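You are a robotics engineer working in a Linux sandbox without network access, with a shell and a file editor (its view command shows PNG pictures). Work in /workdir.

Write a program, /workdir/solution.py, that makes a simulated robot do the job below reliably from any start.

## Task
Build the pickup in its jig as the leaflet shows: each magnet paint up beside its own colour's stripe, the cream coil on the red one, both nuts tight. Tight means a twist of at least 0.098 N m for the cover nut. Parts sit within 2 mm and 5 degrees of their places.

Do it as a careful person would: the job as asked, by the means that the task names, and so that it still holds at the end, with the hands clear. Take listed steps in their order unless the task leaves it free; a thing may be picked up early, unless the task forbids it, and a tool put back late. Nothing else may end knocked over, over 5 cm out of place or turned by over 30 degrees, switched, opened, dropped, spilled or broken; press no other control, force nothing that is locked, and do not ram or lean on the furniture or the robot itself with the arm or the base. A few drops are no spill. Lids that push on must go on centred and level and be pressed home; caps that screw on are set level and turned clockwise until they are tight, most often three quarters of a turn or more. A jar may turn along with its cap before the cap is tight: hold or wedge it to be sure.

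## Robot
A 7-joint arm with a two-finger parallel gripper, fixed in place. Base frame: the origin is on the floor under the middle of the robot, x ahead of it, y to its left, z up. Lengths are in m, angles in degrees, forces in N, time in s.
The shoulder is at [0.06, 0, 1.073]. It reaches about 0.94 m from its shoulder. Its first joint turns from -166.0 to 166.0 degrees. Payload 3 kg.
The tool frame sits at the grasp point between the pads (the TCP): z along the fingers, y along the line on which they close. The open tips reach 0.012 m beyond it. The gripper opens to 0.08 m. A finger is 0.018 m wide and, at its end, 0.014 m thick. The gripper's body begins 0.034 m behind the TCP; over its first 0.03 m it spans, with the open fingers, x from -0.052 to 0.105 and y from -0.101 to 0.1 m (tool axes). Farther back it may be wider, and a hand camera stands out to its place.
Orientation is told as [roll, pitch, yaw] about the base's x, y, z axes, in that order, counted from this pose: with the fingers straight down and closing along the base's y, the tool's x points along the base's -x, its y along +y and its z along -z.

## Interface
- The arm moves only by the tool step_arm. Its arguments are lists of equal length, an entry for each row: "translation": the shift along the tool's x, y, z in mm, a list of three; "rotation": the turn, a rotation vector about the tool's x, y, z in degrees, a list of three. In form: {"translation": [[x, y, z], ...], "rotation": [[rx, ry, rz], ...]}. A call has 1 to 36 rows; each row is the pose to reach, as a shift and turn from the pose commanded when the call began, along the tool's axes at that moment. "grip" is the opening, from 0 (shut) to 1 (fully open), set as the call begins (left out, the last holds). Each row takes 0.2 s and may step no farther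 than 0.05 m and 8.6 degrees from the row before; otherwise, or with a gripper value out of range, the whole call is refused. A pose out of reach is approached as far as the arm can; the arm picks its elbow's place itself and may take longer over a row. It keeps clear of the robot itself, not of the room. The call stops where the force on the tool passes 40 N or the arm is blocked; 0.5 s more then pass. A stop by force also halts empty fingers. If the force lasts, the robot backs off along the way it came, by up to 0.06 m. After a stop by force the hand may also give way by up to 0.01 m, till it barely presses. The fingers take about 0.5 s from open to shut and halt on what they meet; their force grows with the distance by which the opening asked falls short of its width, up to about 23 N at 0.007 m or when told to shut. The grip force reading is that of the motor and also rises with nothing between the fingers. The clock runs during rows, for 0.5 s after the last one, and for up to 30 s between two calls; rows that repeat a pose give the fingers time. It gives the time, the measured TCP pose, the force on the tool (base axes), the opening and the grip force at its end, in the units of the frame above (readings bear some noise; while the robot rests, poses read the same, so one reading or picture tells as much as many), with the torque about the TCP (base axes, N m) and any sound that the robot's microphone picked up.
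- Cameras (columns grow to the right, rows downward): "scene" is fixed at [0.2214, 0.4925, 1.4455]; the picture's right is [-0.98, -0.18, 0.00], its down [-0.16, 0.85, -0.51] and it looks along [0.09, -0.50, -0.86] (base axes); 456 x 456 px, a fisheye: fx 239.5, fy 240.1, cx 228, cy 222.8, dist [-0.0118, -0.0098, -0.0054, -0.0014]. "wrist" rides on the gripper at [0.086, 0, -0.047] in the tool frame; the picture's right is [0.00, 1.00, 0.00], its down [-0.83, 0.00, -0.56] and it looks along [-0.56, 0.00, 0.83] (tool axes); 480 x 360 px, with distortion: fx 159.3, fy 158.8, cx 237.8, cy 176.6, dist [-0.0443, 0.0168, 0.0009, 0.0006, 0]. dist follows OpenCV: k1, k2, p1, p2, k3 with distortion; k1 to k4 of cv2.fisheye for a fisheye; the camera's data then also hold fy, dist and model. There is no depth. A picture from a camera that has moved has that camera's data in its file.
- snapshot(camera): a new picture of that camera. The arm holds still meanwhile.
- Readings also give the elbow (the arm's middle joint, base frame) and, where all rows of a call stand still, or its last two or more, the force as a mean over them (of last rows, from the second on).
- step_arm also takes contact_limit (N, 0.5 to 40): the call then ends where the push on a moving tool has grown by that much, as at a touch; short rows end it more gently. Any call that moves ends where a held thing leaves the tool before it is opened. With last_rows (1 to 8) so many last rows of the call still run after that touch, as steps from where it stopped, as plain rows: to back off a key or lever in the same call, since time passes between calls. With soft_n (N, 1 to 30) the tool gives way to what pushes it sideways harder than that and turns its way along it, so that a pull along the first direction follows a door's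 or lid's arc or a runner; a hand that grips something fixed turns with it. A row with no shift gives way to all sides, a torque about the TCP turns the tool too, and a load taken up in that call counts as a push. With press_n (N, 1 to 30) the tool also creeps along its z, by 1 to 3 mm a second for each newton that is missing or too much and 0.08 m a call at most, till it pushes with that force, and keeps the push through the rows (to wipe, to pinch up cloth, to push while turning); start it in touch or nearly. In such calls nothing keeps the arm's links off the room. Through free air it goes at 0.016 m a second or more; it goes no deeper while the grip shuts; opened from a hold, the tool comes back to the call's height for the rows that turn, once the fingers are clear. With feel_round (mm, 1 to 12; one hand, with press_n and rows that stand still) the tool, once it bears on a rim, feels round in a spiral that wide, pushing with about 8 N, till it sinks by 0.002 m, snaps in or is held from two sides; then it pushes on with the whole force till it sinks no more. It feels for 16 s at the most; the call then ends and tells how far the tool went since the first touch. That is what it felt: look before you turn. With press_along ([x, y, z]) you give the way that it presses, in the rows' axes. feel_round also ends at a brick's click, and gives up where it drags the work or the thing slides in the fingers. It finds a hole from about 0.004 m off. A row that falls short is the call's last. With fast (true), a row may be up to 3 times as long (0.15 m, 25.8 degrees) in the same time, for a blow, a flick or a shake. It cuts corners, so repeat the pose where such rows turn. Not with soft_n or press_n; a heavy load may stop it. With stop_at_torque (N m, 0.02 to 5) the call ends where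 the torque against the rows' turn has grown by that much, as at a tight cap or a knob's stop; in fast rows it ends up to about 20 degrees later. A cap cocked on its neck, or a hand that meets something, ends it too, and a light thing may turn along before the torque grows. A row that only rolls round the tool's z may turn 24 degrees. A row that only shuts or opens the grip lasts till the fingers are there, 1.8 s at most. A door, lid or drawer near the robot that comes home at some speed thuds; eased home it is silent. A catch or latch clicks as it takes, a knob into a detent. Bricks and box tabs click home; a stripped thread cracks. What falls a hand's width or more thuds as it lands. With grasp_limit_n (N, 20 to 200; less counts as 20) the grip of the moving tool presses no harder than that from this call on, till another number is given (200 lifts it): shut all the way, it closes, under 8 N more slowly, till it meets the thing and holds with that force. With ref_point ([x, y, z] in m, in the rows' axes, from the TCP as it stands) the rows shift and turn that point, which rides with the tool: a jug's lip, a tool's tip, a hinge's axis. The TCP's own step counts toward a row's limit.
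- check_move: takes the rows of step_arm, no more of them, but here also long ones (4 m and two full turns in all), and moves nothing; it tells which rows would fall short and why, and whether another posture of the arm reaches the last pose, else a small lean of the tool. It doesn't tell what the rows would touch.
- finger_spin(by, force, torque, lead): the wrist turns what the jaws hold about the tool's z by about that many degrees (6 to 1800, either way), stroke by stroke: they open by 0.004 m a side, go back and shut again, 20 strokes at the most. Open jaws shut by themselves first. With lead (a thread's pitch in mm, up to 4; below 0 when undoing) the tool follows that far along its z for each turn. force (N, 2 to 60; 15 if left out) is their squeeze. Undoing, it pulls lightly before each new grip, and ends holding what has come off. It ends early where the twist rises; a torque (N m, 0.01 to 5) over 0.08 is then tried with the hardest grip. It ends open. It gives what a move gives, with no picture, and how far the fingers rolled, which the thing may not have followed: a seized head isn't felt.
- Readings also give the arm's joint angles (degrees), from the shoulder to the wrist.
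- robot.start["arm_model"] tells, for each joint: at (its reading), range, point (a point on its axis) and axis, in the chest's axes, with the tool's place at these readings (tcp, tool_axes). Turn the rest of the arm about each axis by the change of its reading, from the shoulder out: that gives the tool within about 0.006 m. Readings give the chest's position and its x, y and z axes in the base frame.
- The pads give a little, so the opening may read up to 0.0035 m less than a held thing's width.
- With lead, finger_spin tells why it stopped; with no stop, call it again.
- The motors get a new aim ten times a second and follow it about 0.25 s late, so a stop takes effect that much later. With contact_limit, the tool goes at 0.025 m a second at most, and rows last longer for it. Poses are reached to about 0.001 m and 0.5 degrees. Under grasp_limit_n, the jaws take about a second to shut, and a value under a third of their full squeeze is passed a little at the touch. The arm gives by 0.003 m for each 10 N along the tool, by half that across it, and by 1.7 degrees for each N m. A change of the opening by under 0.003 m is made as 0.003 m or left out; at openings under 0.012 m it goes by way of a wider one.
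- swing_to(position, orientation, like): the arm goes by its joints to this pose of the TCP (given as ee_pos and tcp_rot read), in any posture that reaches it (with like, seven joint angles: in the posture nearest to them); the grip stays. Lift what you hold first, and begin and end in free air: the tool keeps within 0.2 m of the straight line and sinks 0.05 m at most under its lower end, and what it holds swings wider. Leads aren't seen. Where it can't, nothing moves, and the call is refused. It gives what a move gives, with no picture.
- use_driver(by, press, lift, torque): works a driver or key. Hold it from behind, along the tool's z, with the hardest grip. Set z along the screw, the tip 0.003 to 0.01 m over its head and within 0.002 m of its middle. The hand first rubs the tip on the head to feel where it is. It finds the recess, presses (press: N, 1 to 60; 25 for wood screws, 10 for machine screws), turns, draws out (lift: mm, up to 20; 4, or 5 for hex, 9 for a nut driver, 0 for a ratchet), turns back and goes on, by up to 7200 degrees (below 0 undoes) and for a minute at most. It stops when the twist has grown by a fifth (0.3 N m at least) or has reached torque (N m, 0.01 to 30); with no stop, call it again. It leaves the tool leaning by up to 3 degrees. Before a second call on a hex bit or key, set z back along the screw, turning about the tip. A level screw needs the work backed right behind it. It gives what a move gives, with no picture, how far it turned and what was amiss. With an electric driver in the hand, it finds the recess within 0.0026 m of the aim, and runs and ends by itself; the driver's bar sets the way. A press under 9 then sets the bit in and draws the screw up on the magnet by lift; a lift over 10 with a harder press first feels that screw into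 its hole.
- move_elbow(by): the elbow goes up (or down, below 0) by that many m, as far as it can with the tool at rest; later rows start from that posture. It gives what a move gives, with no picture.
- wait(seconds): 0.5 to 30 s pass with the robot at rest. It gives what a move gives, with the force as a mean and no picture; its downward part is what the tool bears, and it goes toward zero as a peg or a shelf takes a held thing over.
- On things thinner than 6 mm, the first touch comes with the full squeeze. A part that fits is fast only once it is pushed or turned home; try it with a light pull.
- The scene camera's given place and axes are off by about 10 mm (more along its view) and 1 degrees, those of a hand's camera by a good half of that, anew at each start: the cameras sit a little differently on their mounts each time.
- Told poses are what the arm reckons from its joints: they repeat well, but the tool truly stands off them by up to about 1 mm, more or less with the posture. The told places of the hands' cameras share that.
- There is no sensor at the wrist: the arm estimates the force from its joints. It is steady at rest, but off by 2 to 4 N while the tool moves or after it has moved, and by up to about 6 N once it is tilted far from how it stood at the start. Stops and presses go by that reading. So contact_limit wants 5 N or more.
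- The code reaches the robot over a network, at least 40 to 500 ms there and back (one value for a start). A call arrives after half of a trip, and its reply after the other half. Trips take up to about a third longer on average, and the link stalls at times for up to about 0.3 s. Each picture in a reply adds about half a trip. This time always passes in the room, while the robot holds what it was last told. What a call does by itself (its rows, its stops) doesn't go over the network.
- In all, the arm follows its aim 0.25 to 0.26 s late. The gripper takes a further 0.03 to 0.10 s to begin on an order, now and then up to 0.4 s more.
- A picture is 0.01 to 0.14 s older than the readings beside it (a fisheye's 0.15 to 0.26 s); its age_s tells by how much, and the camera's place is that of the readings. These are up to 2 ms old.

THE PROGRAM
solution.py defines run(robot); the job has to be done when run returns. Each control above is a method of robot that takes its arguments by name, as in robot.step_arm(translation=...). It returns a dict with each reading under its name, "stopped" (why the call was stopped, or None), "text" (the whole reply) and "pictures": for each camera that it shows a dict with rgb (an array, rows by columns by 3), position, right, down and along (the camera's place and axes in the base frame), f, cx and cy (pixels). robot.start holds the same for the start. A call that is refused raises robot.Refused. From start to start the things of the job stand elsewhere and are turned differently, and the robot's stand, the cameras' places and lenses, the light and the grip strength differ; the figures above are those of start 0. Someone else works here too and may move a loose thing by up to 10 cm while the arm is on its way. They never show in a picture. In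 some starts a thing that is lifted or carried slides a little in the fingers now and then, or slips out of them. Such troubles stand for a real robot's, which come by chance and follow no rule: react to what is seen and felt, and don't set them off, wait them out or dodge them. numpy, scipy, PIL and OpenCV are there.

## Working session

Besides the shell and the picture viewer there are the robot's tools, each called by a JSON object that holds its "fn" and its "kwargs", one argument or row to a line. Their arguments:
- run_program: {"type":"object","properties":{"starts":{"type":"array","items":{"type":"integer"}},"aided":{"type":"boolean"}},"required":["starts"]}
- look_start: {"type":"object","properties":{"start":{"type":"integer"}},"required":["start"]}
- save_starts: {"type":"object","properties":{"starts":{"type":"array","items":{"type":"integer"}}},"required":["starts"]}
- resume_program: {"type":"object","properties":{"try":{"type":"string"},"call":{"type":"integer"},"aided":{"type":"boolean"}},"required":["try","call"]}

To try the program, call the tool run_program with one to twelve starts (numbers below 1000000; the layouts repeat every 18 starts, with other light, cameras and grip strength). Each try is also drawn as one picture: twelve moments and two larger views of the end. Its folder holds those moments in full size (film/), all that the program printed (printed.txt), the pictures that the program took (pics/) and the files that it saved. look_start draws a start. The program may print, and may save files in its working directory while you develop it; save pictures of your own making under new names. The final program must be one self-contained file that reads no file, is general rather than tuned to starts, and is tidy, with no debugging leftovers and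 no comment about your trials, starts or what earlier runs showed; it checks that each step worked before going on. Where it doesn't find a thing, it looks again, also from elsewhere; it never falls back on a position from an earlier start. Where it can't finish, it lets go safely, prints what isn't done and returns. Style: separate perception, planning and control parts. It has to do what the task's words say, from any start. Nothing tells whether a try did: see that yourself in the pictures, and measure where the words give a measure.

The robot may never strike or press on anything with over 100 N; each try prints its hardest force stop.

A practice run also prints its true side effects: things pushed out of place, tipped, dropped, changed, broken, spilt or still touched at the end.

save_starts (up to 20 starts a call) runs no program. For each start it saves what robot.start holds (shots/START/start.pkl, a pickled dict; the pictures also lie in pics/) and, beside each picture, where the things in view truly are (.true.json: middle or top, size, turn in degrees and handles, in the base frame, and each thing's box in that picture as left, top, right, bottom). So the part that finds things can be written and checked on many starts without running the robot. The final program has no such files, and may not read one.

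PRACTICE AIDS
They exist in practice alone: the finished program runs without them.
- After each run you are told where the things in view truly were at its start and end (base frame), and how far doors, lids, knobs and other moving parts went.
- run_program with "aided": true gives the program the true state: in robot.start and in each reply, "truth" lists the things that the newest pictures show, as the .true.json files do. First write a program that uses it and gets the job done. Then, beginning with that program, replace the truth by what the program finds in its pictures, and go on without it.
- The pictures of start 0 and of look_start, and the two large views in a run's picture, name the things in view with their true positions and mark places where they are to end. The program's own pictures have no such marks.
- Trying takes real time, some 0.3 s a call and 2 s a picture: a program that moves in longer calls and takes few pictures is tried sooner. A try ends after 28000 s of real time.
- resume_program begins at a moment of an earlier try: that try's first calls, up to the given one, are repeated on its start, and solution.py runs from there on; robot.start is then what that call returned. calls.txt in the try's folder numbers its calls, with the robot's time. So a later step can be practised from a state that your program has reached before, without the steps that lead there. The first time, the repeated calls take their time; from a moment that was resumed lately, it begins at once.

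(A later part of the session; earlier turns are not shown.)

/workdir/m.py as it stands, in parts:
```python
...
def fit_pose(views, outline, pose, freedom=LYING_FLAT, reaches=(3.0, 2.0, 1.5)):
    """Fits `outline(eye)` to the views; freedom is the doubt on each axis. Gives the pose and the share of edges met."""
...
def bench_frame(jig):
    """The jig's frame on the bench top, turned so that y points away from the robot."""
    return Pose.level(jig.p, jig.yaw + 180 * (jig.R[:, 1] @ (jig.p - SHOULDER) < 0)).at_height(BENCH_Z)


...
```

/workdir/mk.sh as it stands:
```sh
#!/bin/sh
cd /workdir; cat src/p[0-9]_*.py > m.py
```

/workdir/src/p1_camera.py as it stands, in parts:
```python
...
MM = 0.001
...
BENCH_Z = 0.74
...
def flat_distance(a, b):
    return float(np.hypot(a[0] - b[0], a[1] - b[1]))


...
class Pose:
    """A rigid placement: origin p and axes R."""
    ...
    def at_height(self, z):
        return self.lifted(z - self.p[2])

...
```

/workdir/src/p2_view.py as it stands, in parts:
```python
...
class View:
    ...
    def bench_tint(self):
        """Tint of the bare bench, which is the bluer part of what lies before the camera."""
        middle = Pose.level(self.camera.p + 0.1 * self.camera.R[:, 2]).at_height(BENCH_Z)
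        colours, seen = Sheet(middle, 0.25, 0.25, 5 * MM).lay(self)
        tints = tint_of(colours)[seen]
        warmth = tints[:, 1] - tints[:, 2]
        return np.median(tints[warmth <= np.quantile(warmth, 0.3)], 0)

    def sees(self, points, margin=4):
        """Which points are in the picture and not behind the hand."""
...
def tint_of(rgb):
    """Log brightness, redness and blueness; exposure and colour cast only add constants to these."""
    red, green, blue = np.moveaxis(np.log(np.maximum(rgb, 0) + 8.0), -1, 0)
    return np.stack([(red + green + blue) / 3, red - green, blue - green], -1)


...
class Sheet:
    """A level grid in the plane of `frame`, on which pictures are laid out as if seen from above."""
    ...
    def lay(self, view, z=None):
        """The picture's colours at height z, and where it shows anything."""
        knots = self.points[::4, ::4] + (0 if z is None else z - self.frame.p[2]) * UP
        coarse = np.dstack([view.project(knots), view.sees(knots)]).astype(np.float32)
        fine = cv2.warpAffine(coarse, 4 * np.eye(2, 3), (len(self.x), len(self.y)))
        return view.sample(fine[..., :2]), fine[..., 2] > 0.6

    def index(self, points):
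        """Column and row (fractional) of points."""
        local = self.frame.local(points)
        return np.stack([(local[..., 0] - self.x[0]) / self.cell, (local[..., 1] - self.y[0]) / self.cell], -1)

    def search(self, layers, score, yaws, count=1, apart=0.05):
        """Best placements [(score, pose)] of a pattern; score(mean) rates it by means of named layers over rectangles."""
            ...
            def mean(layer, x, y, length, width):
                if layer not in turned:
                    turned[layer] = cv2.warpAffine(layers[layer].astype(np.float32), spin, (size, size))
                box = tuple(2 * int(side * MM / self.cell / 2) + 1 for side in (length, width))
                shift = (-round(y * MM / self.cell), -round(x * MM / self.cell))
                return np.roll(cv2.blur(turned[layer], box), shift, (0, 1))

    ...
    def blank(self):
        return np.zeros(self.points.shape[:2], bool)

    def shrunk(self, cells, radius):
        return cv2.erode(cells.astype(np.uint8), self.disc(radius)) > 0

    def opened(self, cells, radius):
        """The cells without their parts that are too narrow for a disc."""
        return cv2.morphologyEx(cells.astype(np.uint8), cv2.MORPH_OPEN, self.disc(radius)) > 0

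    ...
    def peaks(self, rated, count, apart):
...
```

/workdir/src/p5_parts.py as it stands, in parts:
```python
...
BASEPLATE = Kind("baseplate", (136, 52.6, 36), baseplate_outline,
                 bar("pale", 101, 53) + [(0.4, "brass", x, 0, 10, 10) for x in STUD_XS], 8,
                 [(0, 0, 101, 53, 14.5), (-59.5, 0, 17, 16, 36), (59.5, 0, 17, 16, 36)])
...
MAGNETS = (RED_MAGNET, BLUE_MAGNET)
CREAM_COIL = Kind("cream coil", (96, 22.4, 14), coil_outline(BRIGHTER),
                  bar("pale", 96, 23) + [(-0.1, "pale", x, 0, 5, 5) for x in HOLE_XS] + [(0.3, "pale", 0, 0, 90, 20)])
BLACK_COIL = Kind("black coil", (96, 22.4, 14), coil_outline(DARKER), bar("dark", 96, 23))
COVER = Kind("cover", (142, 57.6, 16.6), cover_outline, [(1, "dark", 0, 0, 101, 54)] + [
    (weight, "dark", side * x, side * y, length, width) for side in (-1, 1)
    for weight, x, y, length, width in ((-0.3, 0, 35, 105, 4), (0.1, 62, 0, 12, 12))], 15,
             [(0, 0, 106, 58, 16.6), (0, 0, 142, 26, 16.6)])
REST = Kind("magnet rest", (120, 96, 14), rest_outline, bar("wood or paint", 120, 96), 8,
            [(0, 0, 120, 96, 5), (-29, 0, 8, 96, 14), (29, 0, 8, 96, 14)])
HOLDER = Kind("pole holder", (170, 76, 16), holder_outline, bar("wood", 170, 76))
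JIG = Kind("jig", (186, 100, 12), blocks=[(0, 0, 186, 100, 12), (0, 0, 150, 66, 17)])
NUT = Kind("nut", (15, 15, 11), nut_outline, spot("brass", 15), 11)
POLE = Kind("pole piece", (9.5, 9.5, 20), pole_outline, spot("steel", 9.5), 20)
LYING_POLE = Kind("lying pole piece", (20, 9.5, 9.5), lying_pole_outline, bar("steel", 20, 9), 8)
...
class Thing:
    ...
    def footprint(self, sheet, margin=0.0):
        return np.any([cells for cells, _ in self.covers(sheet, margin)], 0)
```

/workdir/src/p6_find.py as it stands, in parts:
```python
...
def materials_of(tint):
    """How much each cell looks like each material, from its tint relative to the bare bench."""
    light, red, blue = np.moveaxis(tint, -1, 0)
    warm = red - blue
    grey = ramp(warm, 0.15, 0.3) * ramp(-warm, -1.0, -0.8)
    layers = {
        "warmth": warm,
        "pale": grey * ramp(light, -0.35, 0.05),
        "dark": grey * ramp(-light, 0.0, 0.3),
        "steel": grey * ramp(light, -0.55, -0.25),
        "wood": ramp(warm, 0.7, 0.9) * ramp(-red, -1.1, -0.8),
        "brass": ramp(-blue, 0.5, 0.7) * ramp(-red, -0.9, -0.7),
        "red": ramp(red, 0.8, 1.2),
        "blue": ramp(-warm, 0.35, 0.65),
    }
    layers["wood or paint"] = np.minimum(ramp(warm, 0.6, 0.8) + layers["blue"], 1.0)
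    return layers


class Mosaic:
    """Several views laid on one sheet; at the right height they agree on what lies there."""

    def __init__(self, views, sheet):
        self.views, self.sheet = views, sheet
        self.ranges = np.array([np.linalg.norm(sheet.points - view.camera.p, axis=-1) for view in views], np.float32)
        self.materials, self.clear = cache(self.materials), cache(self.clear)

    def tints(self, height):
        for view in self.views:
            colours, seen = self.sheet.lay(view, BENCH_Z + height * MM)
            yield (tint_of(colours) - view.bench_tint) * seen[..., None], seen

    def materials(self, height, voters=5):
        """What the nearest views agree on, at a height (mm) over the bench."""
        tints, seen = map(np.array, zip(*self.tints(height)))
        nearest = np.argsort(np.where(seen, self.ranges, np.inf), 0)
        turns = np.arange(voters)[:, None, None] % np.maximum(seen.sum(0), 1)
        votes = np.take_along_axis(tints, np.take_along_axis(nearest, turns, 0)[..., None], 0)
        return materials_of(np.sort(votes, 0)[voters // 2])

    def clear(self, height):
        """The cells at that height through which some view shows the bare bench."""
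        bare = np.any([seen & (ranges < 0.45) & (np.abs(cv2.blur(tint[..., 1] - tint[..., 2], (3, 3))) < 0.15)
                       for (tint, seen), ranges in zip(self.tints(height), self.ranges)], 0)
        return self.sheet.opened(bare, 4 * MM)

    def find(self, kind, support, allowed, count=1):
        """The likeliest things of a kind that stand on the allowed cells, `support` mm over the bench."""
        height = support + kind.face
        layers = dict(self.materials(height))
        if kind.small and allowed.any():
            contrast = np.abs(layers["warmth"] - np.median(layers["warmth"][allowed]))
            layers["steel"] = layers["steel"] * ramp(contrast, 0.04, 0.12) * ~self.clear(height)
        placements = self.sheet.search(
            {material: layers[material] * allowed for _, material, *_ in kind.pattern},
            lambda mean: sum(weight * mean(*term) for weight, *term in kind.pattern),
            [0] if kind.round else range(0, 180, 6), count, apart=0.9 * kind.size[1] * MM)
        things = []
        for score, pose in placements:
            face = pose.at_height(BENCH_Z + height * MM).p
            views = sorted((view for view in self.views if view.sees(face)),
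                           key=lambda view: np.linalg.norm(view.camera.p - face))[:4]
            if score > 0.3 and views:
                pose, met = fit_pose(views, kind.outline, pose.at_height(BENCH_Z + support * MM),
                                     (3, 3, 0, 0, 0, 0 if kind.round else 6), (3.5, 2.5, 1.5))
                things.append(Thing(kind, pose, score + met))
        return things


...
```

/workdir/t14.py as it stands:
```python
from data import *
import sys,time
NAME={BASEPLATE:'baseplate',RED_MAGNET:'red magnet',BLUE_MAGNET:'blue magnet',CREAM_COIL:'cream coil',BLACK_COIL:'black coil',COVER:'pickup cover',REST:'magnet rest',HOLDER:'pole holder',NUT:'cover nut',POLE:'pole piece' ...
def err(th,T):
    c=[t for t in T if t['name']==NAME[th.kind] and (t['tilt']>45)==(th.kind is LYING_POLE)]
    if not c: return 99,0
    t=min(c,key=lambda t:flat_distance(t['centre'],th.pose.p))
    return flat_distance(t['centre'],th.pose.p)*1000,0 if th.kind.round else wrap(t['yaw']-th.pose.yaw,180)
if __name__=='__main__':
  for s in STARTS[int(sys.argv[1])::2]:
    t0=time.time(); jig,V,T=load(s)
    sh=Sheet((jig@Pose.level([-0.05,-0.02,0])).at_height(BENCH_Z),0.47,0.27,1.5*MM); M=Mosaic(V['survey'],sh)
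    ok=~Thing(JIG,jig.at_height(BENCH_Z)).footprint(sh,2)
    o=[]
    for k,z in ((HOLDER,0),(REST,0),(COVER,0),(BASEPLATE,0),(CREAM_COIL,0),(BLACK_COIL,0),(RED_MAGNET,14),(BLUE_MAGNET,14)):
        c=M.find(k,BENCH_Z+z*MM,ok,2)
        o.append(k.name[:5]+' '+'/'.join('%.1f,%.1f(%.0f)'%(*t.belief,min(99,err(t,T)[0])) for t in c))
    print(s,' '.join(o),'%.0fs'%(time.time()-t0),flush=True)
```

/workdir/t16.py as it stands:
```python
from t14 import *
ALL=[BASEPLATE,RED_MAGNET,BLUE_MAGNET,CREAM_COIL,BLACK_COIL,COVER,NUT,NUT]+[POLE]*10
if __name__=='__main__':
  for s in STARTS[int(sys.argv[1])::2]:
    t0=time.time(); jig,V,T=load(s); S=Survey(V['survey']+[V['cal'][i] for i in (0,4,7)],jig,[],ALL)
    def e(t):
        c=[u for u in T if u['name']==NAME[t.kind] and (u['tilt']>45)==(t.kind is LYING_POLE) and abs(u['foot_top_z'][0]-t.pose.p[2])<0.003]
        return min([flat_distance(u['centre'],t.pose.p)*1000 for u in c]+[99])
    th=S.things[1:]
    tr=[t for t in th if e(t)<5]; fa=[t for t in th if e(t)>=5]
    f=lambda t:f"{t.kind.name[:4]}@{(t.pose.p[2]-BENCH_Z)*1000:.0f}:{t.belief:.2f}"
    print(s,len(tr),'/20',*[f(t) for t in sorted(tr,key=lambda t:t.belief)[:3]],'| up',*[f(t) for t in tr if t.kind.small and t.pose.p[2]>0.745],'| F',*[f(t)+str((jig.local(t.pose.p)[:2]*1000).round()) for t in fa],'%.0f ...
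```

```bash
cd /workdir && python - <<'E'
s=open('src/p6_find.py').read()
s=s[:s.index('class Mosaic')]+'''class Mosaic:
    """Several views laid on one sheet; at the right height (mm over the bench) they agree on what lies there."""

    def __init__(self, views, sheet):
        self.views, self.sheet = views, sheet
        self.ranges = np.array([np.linalg.norm(sheet.points - view.camera.p, axis=-1) for view in views], np.float32)
        self.materials, self.clear = cache(self.materials), cache(self.clear)

    def tints(self, height):
        for view in self.views:
            colours, seen = self.sheet.lay(view, BENCH_Z + height * MM)
            yield tint_of(colours) - view.bench_tint, seen

    def materials(self, height, voters=5):
        """What the nearest views agree on."""
        tints, seen = map(np.array, zip(*self.tints(height)))
        nearest = np.argsort(np.where(seen, self.ranges, np.inf), 0)
        turns = np.arange(voters)[:, None, None] % np.maximum(seen.sum(0), 1)
        votes = np.take_along_axis(tints, np.take_along_axis(nearest, turns, 0)[..., None], 0)
        return materials_of(np.sort(votes, 0)[voters // 2] * seen.any(0)[..., None])

    def clear(self, height):
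        """The cells through which some view shows the bare bench."""
        bare = np.any([seen & (ranges < 0.45) & (np.abs(cv2.blur(tint[..., 1] - tint[..., 2], (3, 3))) < 0.15)
                       for (tint, seen), ranges in zip(self.tints(height), self.ranges)], 0)
        return self.sheet.opened(bare, 4 * MM)

    def rings(self, height, radius):
        """For each cell, how well the edges round it follow a circle, whatever their contrast."""
        cell = self.sheet.cell / MM
        grain, total = 0.0, 0.05
        for (tint, seen), ranges in zip(self.tints(height), self.ranges):
            smooth = cv2.GaussianBlur(tint * np.float32([1, 2.5, 2.5]), (0, 0), 0.7 / cell)
            down, across = np.gradient(smooth, cell, axis=(0, 1))
            slope, weight = across + 1j * down, seen * (0.15 / ranges) ** 3
            grain = grain + weight * (slope ** 2).sum(2) / ((np.abs(slope) ** 2).sum(2) + 0.025 ** 2)
            total = total + weight
        steps = np.arange(-int((radius + 2) / cell), int((radius + 2) / cell) + 1) * cell
        around = steps + 1j * steps[:, None]
        band = np.exp(-0.5 * ((np.abs(around) - radius) / 0.6) ** 2)
        kernel = band / band.sum() * np.exp(2j * np.angle(around))
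        return sum(cv2.filter2D(part(grain / total), -1, part(kernel)) for part in (np.real, np.imag))

    def find(self, kind, support, allowed=True, count=1):
        """The likeliest things of a kind that stand `support` mm over the bench, on the allowed cells."""
        height, level = support + kind.face, BENCH_Z + support * MM
        if kind is POLE:
            return [Thing(kind, Pose.level(self.sheet.points[spot]).at_height(level), 3 * score)
                    for score, spot in self.sheet.peaks(self.rings(height, 4.6) * allowed, count, 9 * MM)]
        shown = allowed & ~self.clear(height) if kind.small else allowed
        placements = self.sheet.search(
            {material: self.materials(height)[material] * shown for _, material, *_ in kind.pattern},
            lambda mean: sum(weight * mean(*term) for weight, *term in kind.pattern),
            [0] if kind.round else range(0, 180, 10 if kind.small else 6), count, apart=0.9 * kind.size[1] * MM)
        things = []
        for score, pose in placements:
            face = pose.at_height(BENCH_Z + height * MM).p
            views = sorted((view for view in self.views if view.sees(face)),
                           key=lambda view: np.linalg.norm(view.camera.p - face))[:4]
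            if score > 0.3 and views:
                pose, met = fit_pose(views, kind.outline, pose.at_height(level),
                                     (3, 3, 0, 0, 0, 0 if kind.round else 6), (3.5, 2.5, 1.5))
                things.append(Thing(kind, pose, score + met))
        return things


class Survey:
    """What a set of views shows of the bench: the loose parts, and the height of whatever else is there."""

    CREDIBLE = 1.15
    TALLEST = 0.27
    CARDS_FROM, CARD_SLOPE = 0.14, 1.4    # behind this line stand the leaflets, leaning back

    def __init__(self, views, jig, built, wanted):
        self.sheet = Sheet(bench_frame(jig), 0.51, 0.30, 1.5 * MM)
        self.mosaic = Mosaic(views, self.sheet)
        self.front = int(np.median(np.argmax(self.mosaic.clear(0), 0)))
        self.things = [Thing(JIG, jig.at_height(BENCH_Z)), *built]
        for kind in (HOLDER, COVER, BASEPLATE, CREAM_COIL, BLACK_COIL, *MAGNETS):
            if kind in wanted or kind is HOLDER:
                self.find_large(kind)
        self.find_rest()
        self.ground = self.measure_ground()
        self.find_small([NUT], wanted.count(NUT))
        self.find_small([POLE, LYING_POLE], wanted.count(POLE))

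    def of_kind(self, *kinds):
        return [thing for thing in self.things if thing.kind in kinds]

    def keep(self, found, count):
        """Adds the most credible finds, of which no two share a spot."""
        kept = []
        for thing in sorted(found, key=lambda thing: -thing.belief):
            if thing.belief > 0.8 and all(flat_distance(thing.pose.p, other.pose.p) > 9 * MM for other in kept):
                kept.append(thing)
        self.things += kept[:count+2*(count>1)]

    def find_large(self, kind):
        allowed = ~footprints(self.things, self.sheet)
        supports = (0, REST.size[2]) if kind in MAGNETS else (0,)
        self.keep([thing for support in supports for thing in self.mosaic.find(kind, support, allowed)], 1)

    def find_rest(self):
        """The rest lies squarely under the magnets while both are on it; they hide much of it then."""
        raised = [magnet.pose for magnet in self.of_kind(*MAGNETS) if magnet.pose.p[2] > BENCH_Z]
        allowed = ~footprints([thing for thing in self.things if thing.kind not in MAGNETS], self.sheet)
        if len(raised) == 2:
            middle = Pose((raised[0].p + raised[1].p) / 2, raised[0].R).at_height(BENCH_Z)
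            self.things.append(Thing(REST, middle))
        else:
            self.keep(self.mosaic.find(REST, 0, allowed), 1)

    def find_small(self, kinds, count):
        """Small parts may be on the bench, on the jig, or on or in the holder."""
        if not count:
            return
        open_ground = self.sheet.shrunk(self.ground == BENCH_Z, 6 * MM) & (self.mosaic.ranges.min(0) < 0.29)
        places = [(self.mosaic, 0, open_ground & ~footprints(self.things, self.sheet, 1.0))]
        for base in self.of_kind(JIG, HOLDER):
            length, width, height = base.kind.size
            sheet = Sheet(base.pose, (length + 30) * MM / 2, (width + 30) * MM / 2, MM)
            mosaic = Mosaic(self.mosaic.views, sheet)
            allowed = base.footprint(sheet, 2.0) & ~footprints([t for t in self.things if t is not base], sheet)
            places += [(mosaic, support, allowed) for support in ((10, height) if base.kind is HOLDER else (height,))]
        self.keep([thing for kind in kinds for mosaic, support, allowed in places
                   if kind.round or support == 0
                   for thing in mosaic.find(kind, support, allowed, count + 2 if kind.round else 4)], count)

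    def measure_ground(self):
        """Heights of all that is bigger than a nut and no known part, carved out by the lines of sight."""
        bulk = ~self.mosaic.clear(0) & ~footprints(self.things, self.sheet, 6.0)
        bulk[:self.front + 6] = False
        bulk = standing = self.sheet.opened(bulk, 14 * MM)
        heights = np.zeros(bulk.shape)
        for height in (20, 40, 60, 90, 130):
            heights[standing] = height * MM
            standing = standing & ~self.mosaic.clear(height)
        heights[standing] = self.TALLEST
        cards = np.minimum(self.CARD_SLOPE * self.sheet.cell * np.cumsum(bulk, 0), self.TALLEST) * bulk
        heights = np.where(self.sheet.y[:, None] > self.CARDS_FROM, cards, heights)
        heights[:self.front] = -BENCH_Z
        return BENCH_Z + heights


'''
s=s.replace('''        "warmth": warm,\n''','')
open('src/p6_find.py','w').write(s)
s=open('src/p5_parts.py').read()
s=s.rstrip()+'''


def footprints(things, sheet, margin=0.0):
    return np.any([sheet.blank()] + [thing.footprint(sheet, margin) for thing in things], 0)


'''
s=s.replace('pole_outline, spot("steel", 9.5), 20)','pole_outline, face=20)')
open('src/p5_parts.py','w').write(s)
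s=open('src/p2_view.py').read()
s=s.replace("return np.median(tints[warmth <= np.quantile(warmth, 0.3)], 0)","return np.median(tints[warmth <= np.quantile(warmth, 0.3)], 0).astype(np.float32)")
open('src/p2_view.py','w').write(s)
E
sh mk.sh; sed -i "s/V\['survey'\]+\[V\['cal'\]\[i\] for i in (0,4,7)\]/V['survey']+[V['cal'][i] for i in (0,4,7)]/" t16.py; python t16.py 0 > o0.txt & python t16.py 1 > o1.txt; wait; cat o0.txt o1.txt
```

```text
0 20 /20 magn@0:1.00 crea@0:1.73 blac@0:1.79 | up pole@12:2.01 | F pole@10:1.15[-275.  -69.] pole@16:1.08[-199. -103.] 15s
2 20 /20 magn@0:1.00 pole@12:1.59 pole@12:1.65 | up pole@12:1.65 pole@12:1.59 | F nut@10:0.81[-128.  -56.] pole@10:1.17[-169. -103.] pole@10:1.12[-138. -103.] 17s
4 20 /20 magn@0:1.00 pole@12:1.38 crea@0:1.63 | up pole@12:1.80 pole@12:1.73 pole@12:1.38 | F pole@0:1.08[  -0. -208.] pole@12:0.93[66. 32.] 18s
6 20 /20 magn@0:1.00 red @14:1.82 pole@0:1.83 | up pole@12:2.22 pole@12:1.97 | F pole@16:1.13[-139. -102.] pole@10:1.04[-127.  -69.] 16s
8 20 /20 magn@0:1.00 pole@0:1.30 base@0:1.74 | up | F nut@10:0.91[-128.  -55.] pole@16:1.12[-278. -102.] pole@12:1.00[-53. -38.] 17s
10 20 /20 magn@0:1.00 lyin@0:1.62 blac@0:1.77 | up pole@12:2.41 | F lyin@0:1.35[176. 198.] pole@16:1.12[-275.  -94.] 17s
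13 20 /20 magn@0:1.00 base@0:1.75 crea@0:1.76 | up pole@12:2.03 | F pole@0:1.08[-276. -196.] pole@10:1.05[-170. -103.] 16s
15 20 /20 magn@0:1.00 pole@12:1.28 crea@0:1.60 | up pole@10:2.02 pole@12:1.82 pole@12:1.28 | F pole@12:1.52[ 39. -37.] pole@12:1.03[-31. -26.] 17s
17 20 /20 magn@0:1.00 lyin@0:1.44 blac@0:1.82 | up | F pole@0:1.26[ -48. -198.] pole@16:1.08[-139. -102.] 16s
1 20 /20 magn@0:1.00 pole@12:1.58 lyin@0:1.74 | up pole@12:1.58 | F pole@16:1.02[-278.  -71.] pole@16:1.02[-138. -103.] 16s
3 20 /20 magn@0:1.00 pole@12:1.53 lyin@0:1.65 | up pole@12:1.53 | F pole@10:0.99[-271. -105.] pole@10:0.92[-271.  -71.] 16s
5 20 /20 magn@0:1.00 pole@12:1.68 blac@0:1.81 | up pole@12:1.68 | F lyin@0:0.96[370. 188.] pole@12:0.94[ 32. -25.] 16s
7 20 /20 magn@0:1.00 lyin@0:1.44 blac@0:1.85 | up pole@12:2.18 pole@12:2.02 | F pole@12:1.06[65. 32.] pole@12:1.06[-39. -36.] 15s
9 20 /20 magn@0:1.00 pole@12:1.66 crea@0:1.69 | up pole@12:2.00 pole@12:1.79 pole@12:1.66 | F pole@10:1.05[-272.  -69.] pole@10:0.97[-272. -103.] 16s
11 20 /20 magn@0:1.00 lyin@0:1.54 base@0:1.79 | up | F pole@16:1.04[-138. -102.] pole@16:0.98[-278. -102.] 17s
14 20 /20 magn@0:1.00 base@0:1.85 blue@14:1.85 | up pole@12:2.14 | F pole@12:0.93[64. 33.] pole@12:0.85[ 64. -34.] 18s
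16 20 /20 magn@0:1.00 lyin@0:1.48 base@0:1.82 | up | F pole@0:1.00[-246. -195.] pole@10:0.97[-271.  -68.] 17s
```

```bash
cd /workdir; ls; ls src; wc -l src/*; cat src/p1_camera.py src/p2_view.py
```

```text
base.py
bld.sh
cal.pkl
cal1.py
crop.py
data.py
dbg.py
dims.py
fk.py
geo.py
lib0.py
m.py
mk.sh
o0.txt
o1.txt
old_p5.py
pics
recal.py
runs
sheet.py
shots
solution.py
src
start0
t1.py
t10.py
t11.py
t12.py
t13.py
t14.py
t15.py
t16.py
t17.py
t18.py
t19.py
t2.py
t3.py
t4.py
t5.py
t6.py
t7.py
t8.py
t9.py
v
x1.npy
x3.npy
p1_camera.py
p2_view.py
p3_edges.py
p4_jig.py
p5_parts.py
p6_find.py
p7_arm.py
x_find.py
x_mount.py
x_nut.py
x_phys.py
x_survey.py
x_t.py
x_unhook.py
   98 src/p1_camera.py
  159 src/p2_view.py
  139 src/p3_edges.py
   63 src/p4_jig.py
  139 src/p5_parts.py
  166 src/p6_find.py
   57 src/p7_arm.py
   14 src/x_find.py
    1 src/x_mount.py
   18 src/x_nut.py
   93 src/x_phys.py
   39 src/x_survey.py
   28 src/x_t.py
   22 src/x_unhook.py
 1036 total
"""Builds the five-string pickup in its jig, following the leaflet.

The file has four parts: geometry of the work, perception, planning and control.
Lengths are in metres and angles in degrees, in the robot's base frame unless stated.
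"""
from dataclasses import dataclass, field, replace
from functools import cache, cached_property
from itertools import product

import cv2
import numpy as np
from scipy import ndimage
from scipy.optimize import least_squares
from scipy.spatial.transform import Rotation

MM = 0.001
UP = np.array([0.0, 0.0, 1.0])
BENCH_Z = 0.74
SHOULDER = np.array([0.06, 0.0, 1.073])

# The hand: nominal camera mount (columns: right, down, along) and fingers, in the tool frame.
CAMERA_AT = np.array([0.086, 0.0, -0.047])
CAMERA_AXES = Rotation.from_euler("y", -34.15, degrees=True).as_matrix() @ np.array(
    [[0.0, -1.0, 0.0], [1.0, 0.0, 0.0], [0.0, 0.0, 1.0]])
FINGERS_DOWN = np.diag([-1.0, 1.0, -1.0])
TIP = 12.3 * MM
FULL_GAP = 0.08


def turn(axis, degrees):
    return Rotation.from_euler(axis, degrees, degrees=True).as_matrix()


def wrap(angle, period=360.0):
    return (angle + period / 2) % period - period / 2


def heading(yaw):
    return np.array([np.cos(np.radians(yaw)), np.sin(np.radians(yaw)), 0.0])


def bearing(vector):
    return float(np.degrees(np.arctan2(vector[1], vector[0])))


def flat_distance(a, b):
    return float(np.hypot(a[0] - b[0], a[1] - b[1]))


@dataclass(frozen=True)
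class Pose:
    """A rigid placement: origin p and axes R."""
    p: np.ndarray
    R: np.ndarray = field(default_factory=lambda: np.eye(3))

    @staticmethod
    def level(p, yaw=0.0):
        return Pose(np.array(p, float), turn("z", yaw))

    @staticmethod
    def tool(p, yaw, lean=0.0):
        """Fingers down, the camera looking along yaw; a positive lean raises the camera's side."""
        return Pose(np.array(p, float), turn("z", yaw) @ FINGERS_DOWN @ turn("y", lean))

    def __matmul__(self, other):
        return Pose(self.p + self.R @ other.p, self.R @ other.R)

    def inverse(self):
        return Pose(-self.R.T @ self.p, self.R.T)

    def at(self, points):
        return np.asarray(points, float) @ self.R.T + self.p

    def local(self, points):
        return (np.asarray(points, float) - self.p) @ self.R

    def shifted(self, by):
        return Pose(self.p + by, self.R)

    def lifted(self, by):
        return self.shifted(by * UP)

    def at_height(self, z):
        return self.lifted(z - self.p[2])

    def angle_to(self, other):
        return float(np.degrees(Rotation.from_matrix(self.R.T @ other.R).magnitude()))

    @property
    def yaw(self):
        """Heading of the frame, read from its y axis, so that it suits parts and the tool alike."""
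        return wrap(bearing(self.R[:, 1]) - 90.0)

    @property
    def tilt(self):
        return float(np.degrees(np.arccos(min(1.0, abs(self.R[2, 2])))))


# ======================================================================================
# Perception: pictures
# ======================================================================================

class View:
    """A picture with its camera; `mount` corrects the told place (3 shifts, 3 turns, the arm's height)."""

    def __init__(self, picture, mount=np.zeros(7), gap=FULL_GAP):
        self.lens = picture
        self.gap = gap
        self.rgb = picture["rgb"].astype(np.float32)
        left, _, right = np.linalg.svd(np.array([picture[k] for k in ("right", "down", "along")], float).T)
        self.told = Pose(np.array(picture["position"], float), left @ right)
        self.remount(mount)

    def remount(self, mount):
        told = self.told.lifted(mount[6])
        self.tool = told @ Pose(CAMERA_AT, CAMERA_AXES).inverse()
        self.camera = told @ Pose(np.array(mount[:3]), Rotation.from_rotvec(mount[3:6]).as_matrix())

    def project(self, points):
        q = self.camera.local(points)
        depth = np.maximum(q[..., 2], 1e-4)
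        x, y = q[..., 0] / depth, q[..., 1] / depth
        r2 = x * x + y * y
        if self.lens["model"] == "fisheye":
            theta = np.arctan(np.sqrt(r2))
            bent = theta * (1 + sum(k * theta ** (2 * i + 2) for i, k in enumerate(self.lens["dist"])))
            x, y = (c * bent / np.sqrt(r2 + 1e-12) for c in (x, y))
        else:
            k1, k2, p1, p2, k3 = self.lens["dist"]
            radial = 1 + r2 * (k1 + r2 * (k2 + r2 * k3))
            x, y = (x * radial + 2 * p1 * x * y + p2 * (r2 + 2 * x * x),
                    y * radial + p1 * (r2 + 2 * y * y) + 2 * p2 * x * y)
        pixels = np.stack([self.lens["f"] * x + self.lens["cx"], self.lens["fy"] * y + self.lens["cy"]], -1)
        return np.clip(pixels, -5000, 5000)

    def sample(self, pixels):
        pixels = pixels.astype(np.float32)
        return cv2.remap(self.rgb, pixels[..., 0], pixels[..., 1], cv2.INTER_CUBIC, borderMode=cv2.BORDER_REPLICATE)

    @cached_property
    def bench_tint(self):
        """Tint of the bare bench, which is the bluer part of what lies before the camera."""
        middle = Pose.level(self.camera.p + 0.1 * self.camera.R[:, 2]).at_height(BENCH_Z)
        colours, seen = Sheet(middle, 0.25, 0.25, 5 * MM).lay(self)
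        tints = tint_of(colours)[seen]
        warmth = tints[:, 1] - tints[:, 2]
        return np.median(tints[warmth <= np.quantile(warmth, 0.3)], 0).astype(np.float32)

    def sees(self, points, margin=4):
        """Which points are in the picture and not behind the hand."""
        pixels = self.project(points)
        height, width = self.rgb.shape[:2]
        seen = (pixels > margin).all(-1) & (pixels[..., 0] < width - 1 - margin) & (pixels[..., 1] < height - 1 - margin)
        if self.lens["model"] == "fisheye":
            return seen & (np.hypot(pixels[..., 0] - width / 2, pixels[..., 1] - height / 2) < 0.55 * width)
        eye = self.tool.local(self.camera.p)
        ray = self.tool.local(points) - eye
        ray = np.where(np.abs(ray) < 1e-9, 1e-9, ray)
        half = self.gap / 2
        hand = [((-0.04, -0.11, -0.08), (0.024, 0.11, -0.031))]
        for side in (-1, 1):
            hand += [((-0.011, side * (half - 0.002), -0.012), (0.011, side * (half + 0.016), TIP + 0.002)),
                     ((-0.013, side * (half - 0.001), -0.04), (0.013, side * (half + 0.028), -0.006))]
        for one, other in hand:
            a, b = (np.array(one) - eye) / ray, (np.array(other) - eye) / ray
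            enter, leave = np.minimum(a, b).max(-1), np.maximum(a, b).min(-1)
            seen &= ~((enter < leave) & (enter > 0) & (enter < 1))
        return seen


def tint_of(rgb):
    """Log brightness, redness and blueness; exposure and colour cast only add constants to these."""
    red, green, blue = np.moveaxis(np.log(np.maximum(rgb, 0) + 8.0), -1, 0)
    return np.stack([(red + green + blue) / 3, red - green, blue - green], -1)


def ramp(value, low, high):
    return np.clip((value - low) / (high - low), 0.0, 1.0).astype(np.float32)


class Sheet:
    """A level grid in the plane of `frame`, on which pictures are laid out as if seen from above."""

    def __init__(self, frame, half_x, half_y, cell):
        self.frame, self.cell = frame, cell
        self.x, self.y = (np.arange(-count, count + 1) * cell
                          for count in (2 * round(half_x / cell / 2), 2 * round(half_y / cell / 2)))
        x, y = np.meshgrid(self.x, self.y)
        self.points = frame.at(np.stack([x, y, np.zeros_like(x)], -1))

    def lay(self, view, z=None):
        """The picture's colours at height z, and where it shows anything."""
        knots = self.points[::4, ::4] + (0 if z is None else z - self.frame.p[2]) * UP
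        coarse = np.dstack([view.project(knots), view.sees(knots)]).astype(np.float32)
        fine = cv2.warpAffine(coarse, 4 * np.eye(2, 3), (len(self.x), len(self.y)))
        return view.sample(fine[..., :2]), fine[..., 2] > 0.6

    def index(self, points):
        """Column and row (fractional) of points."""
        local = self.frame.local(points)
        return np.stack([(local[..., 0] - self.x[0]) / self.cell, (local[..., 1] - self.y[0]) / self.cell], -1)

    def search(self, layers, score, yaws, count=1, apart=0.05):
        """Best placements [(score, pose)] of a pattern; score(mean) rates it by means of named layers over rectangles."""
        shape = self.points.shape[:2]
        size = int(np.hypot(*shape)) + 1
        centre = np.array(shape[::-1]) / 2 - 0.5
        best, best_yaw = np.full(shape, -np.inf, np.float32), np.zeros(shape, np.float32)
        for yaw in yaws:
            spin = cv2.getRotationMatrix2D(tuple(centre), float(yaw), 1.0)
            spin[:, 2] += size / 2 - centre
            turned = {}

            def mean(layer, x, y, length, width):
                if layer not in turned:
                    turned[layer] = cv2.warpAffine(layers[layer].astype(np.float32), spin, (size, size))
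                box = tuple(2 * int(side * MM / self.cell / 2) + 1 for side in (length, width))
                shift = (-round(y * MM / self.cell), -round(x * MM / self.cell))
                return np.roll(cv2.blur(turned[layer], box), shift, (0, 1))

            rated = cv2.warpAffine(score(mean).astype(np.float32), spin, shape[::-1],
                                   flags=cv2.INTER_LINEAR | cv2.WARP_INVERSE_MAP)
            best_yaw[rated > best] = yaw
            best = np.maximum(best, rated)
        return [(value, Pose.level(self.points[spot], self.frame.yaw + best_yaw[spot]))
                for value, spot in self.peaks(best, count, apart)]

    def covered(self, pose, length, width):
        """The cells under a rectangle (mm) centred on the pose."""
        corners = np.array([(-1, -1, 0), (1, -1, 0), (1, 1, 0), (-1, 1, 0)]) * (length, width, 0) * MM / 2
        cells = np.zeros(self.points.shape[:2], np.uint8)
        outline = np.round(16 * self.index(Pose.level(pose.p, pose.yaw).at(corners))).astype(np.int32)
        return cv2.fillConvexPoly(cells, outline, 1, shift=4) > 0

    def blank(self):
        return np.zeros(self.points.shape[:2], bool)

    def shrunk(self, cells, radius):
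        return cv2.erode(cells.astype(np.uint8), self.disc(radius)) > 0

    def opened(self, cells, radius):
        """The cells without their parts that are too narrow for a disc."""
        return cv2.morphologyEx(cells.astype(np.uint8), cv2.MORPH_OPEN, self.disc(radius)) > 0

    def disc(self, radius):
        cells = 2 * round(radius / self.cell) + 1
        return cv2.getStructuringElement(cv2.MORPH_ELLIPSE, (cells, cells))

    def peaks(self, rated, count, apart):
        rated, found = rated.copy(), []
        for _ in range(count):
            spot = np.unravel_index(np.argmax(rated), rated.shape)
            found.append((float(rated[spot]), spot))
            cv2.circle(rated, (int(spot[1]), int(spot[0])), round(apart / self.cell), -1e9, -1)
        return found
```

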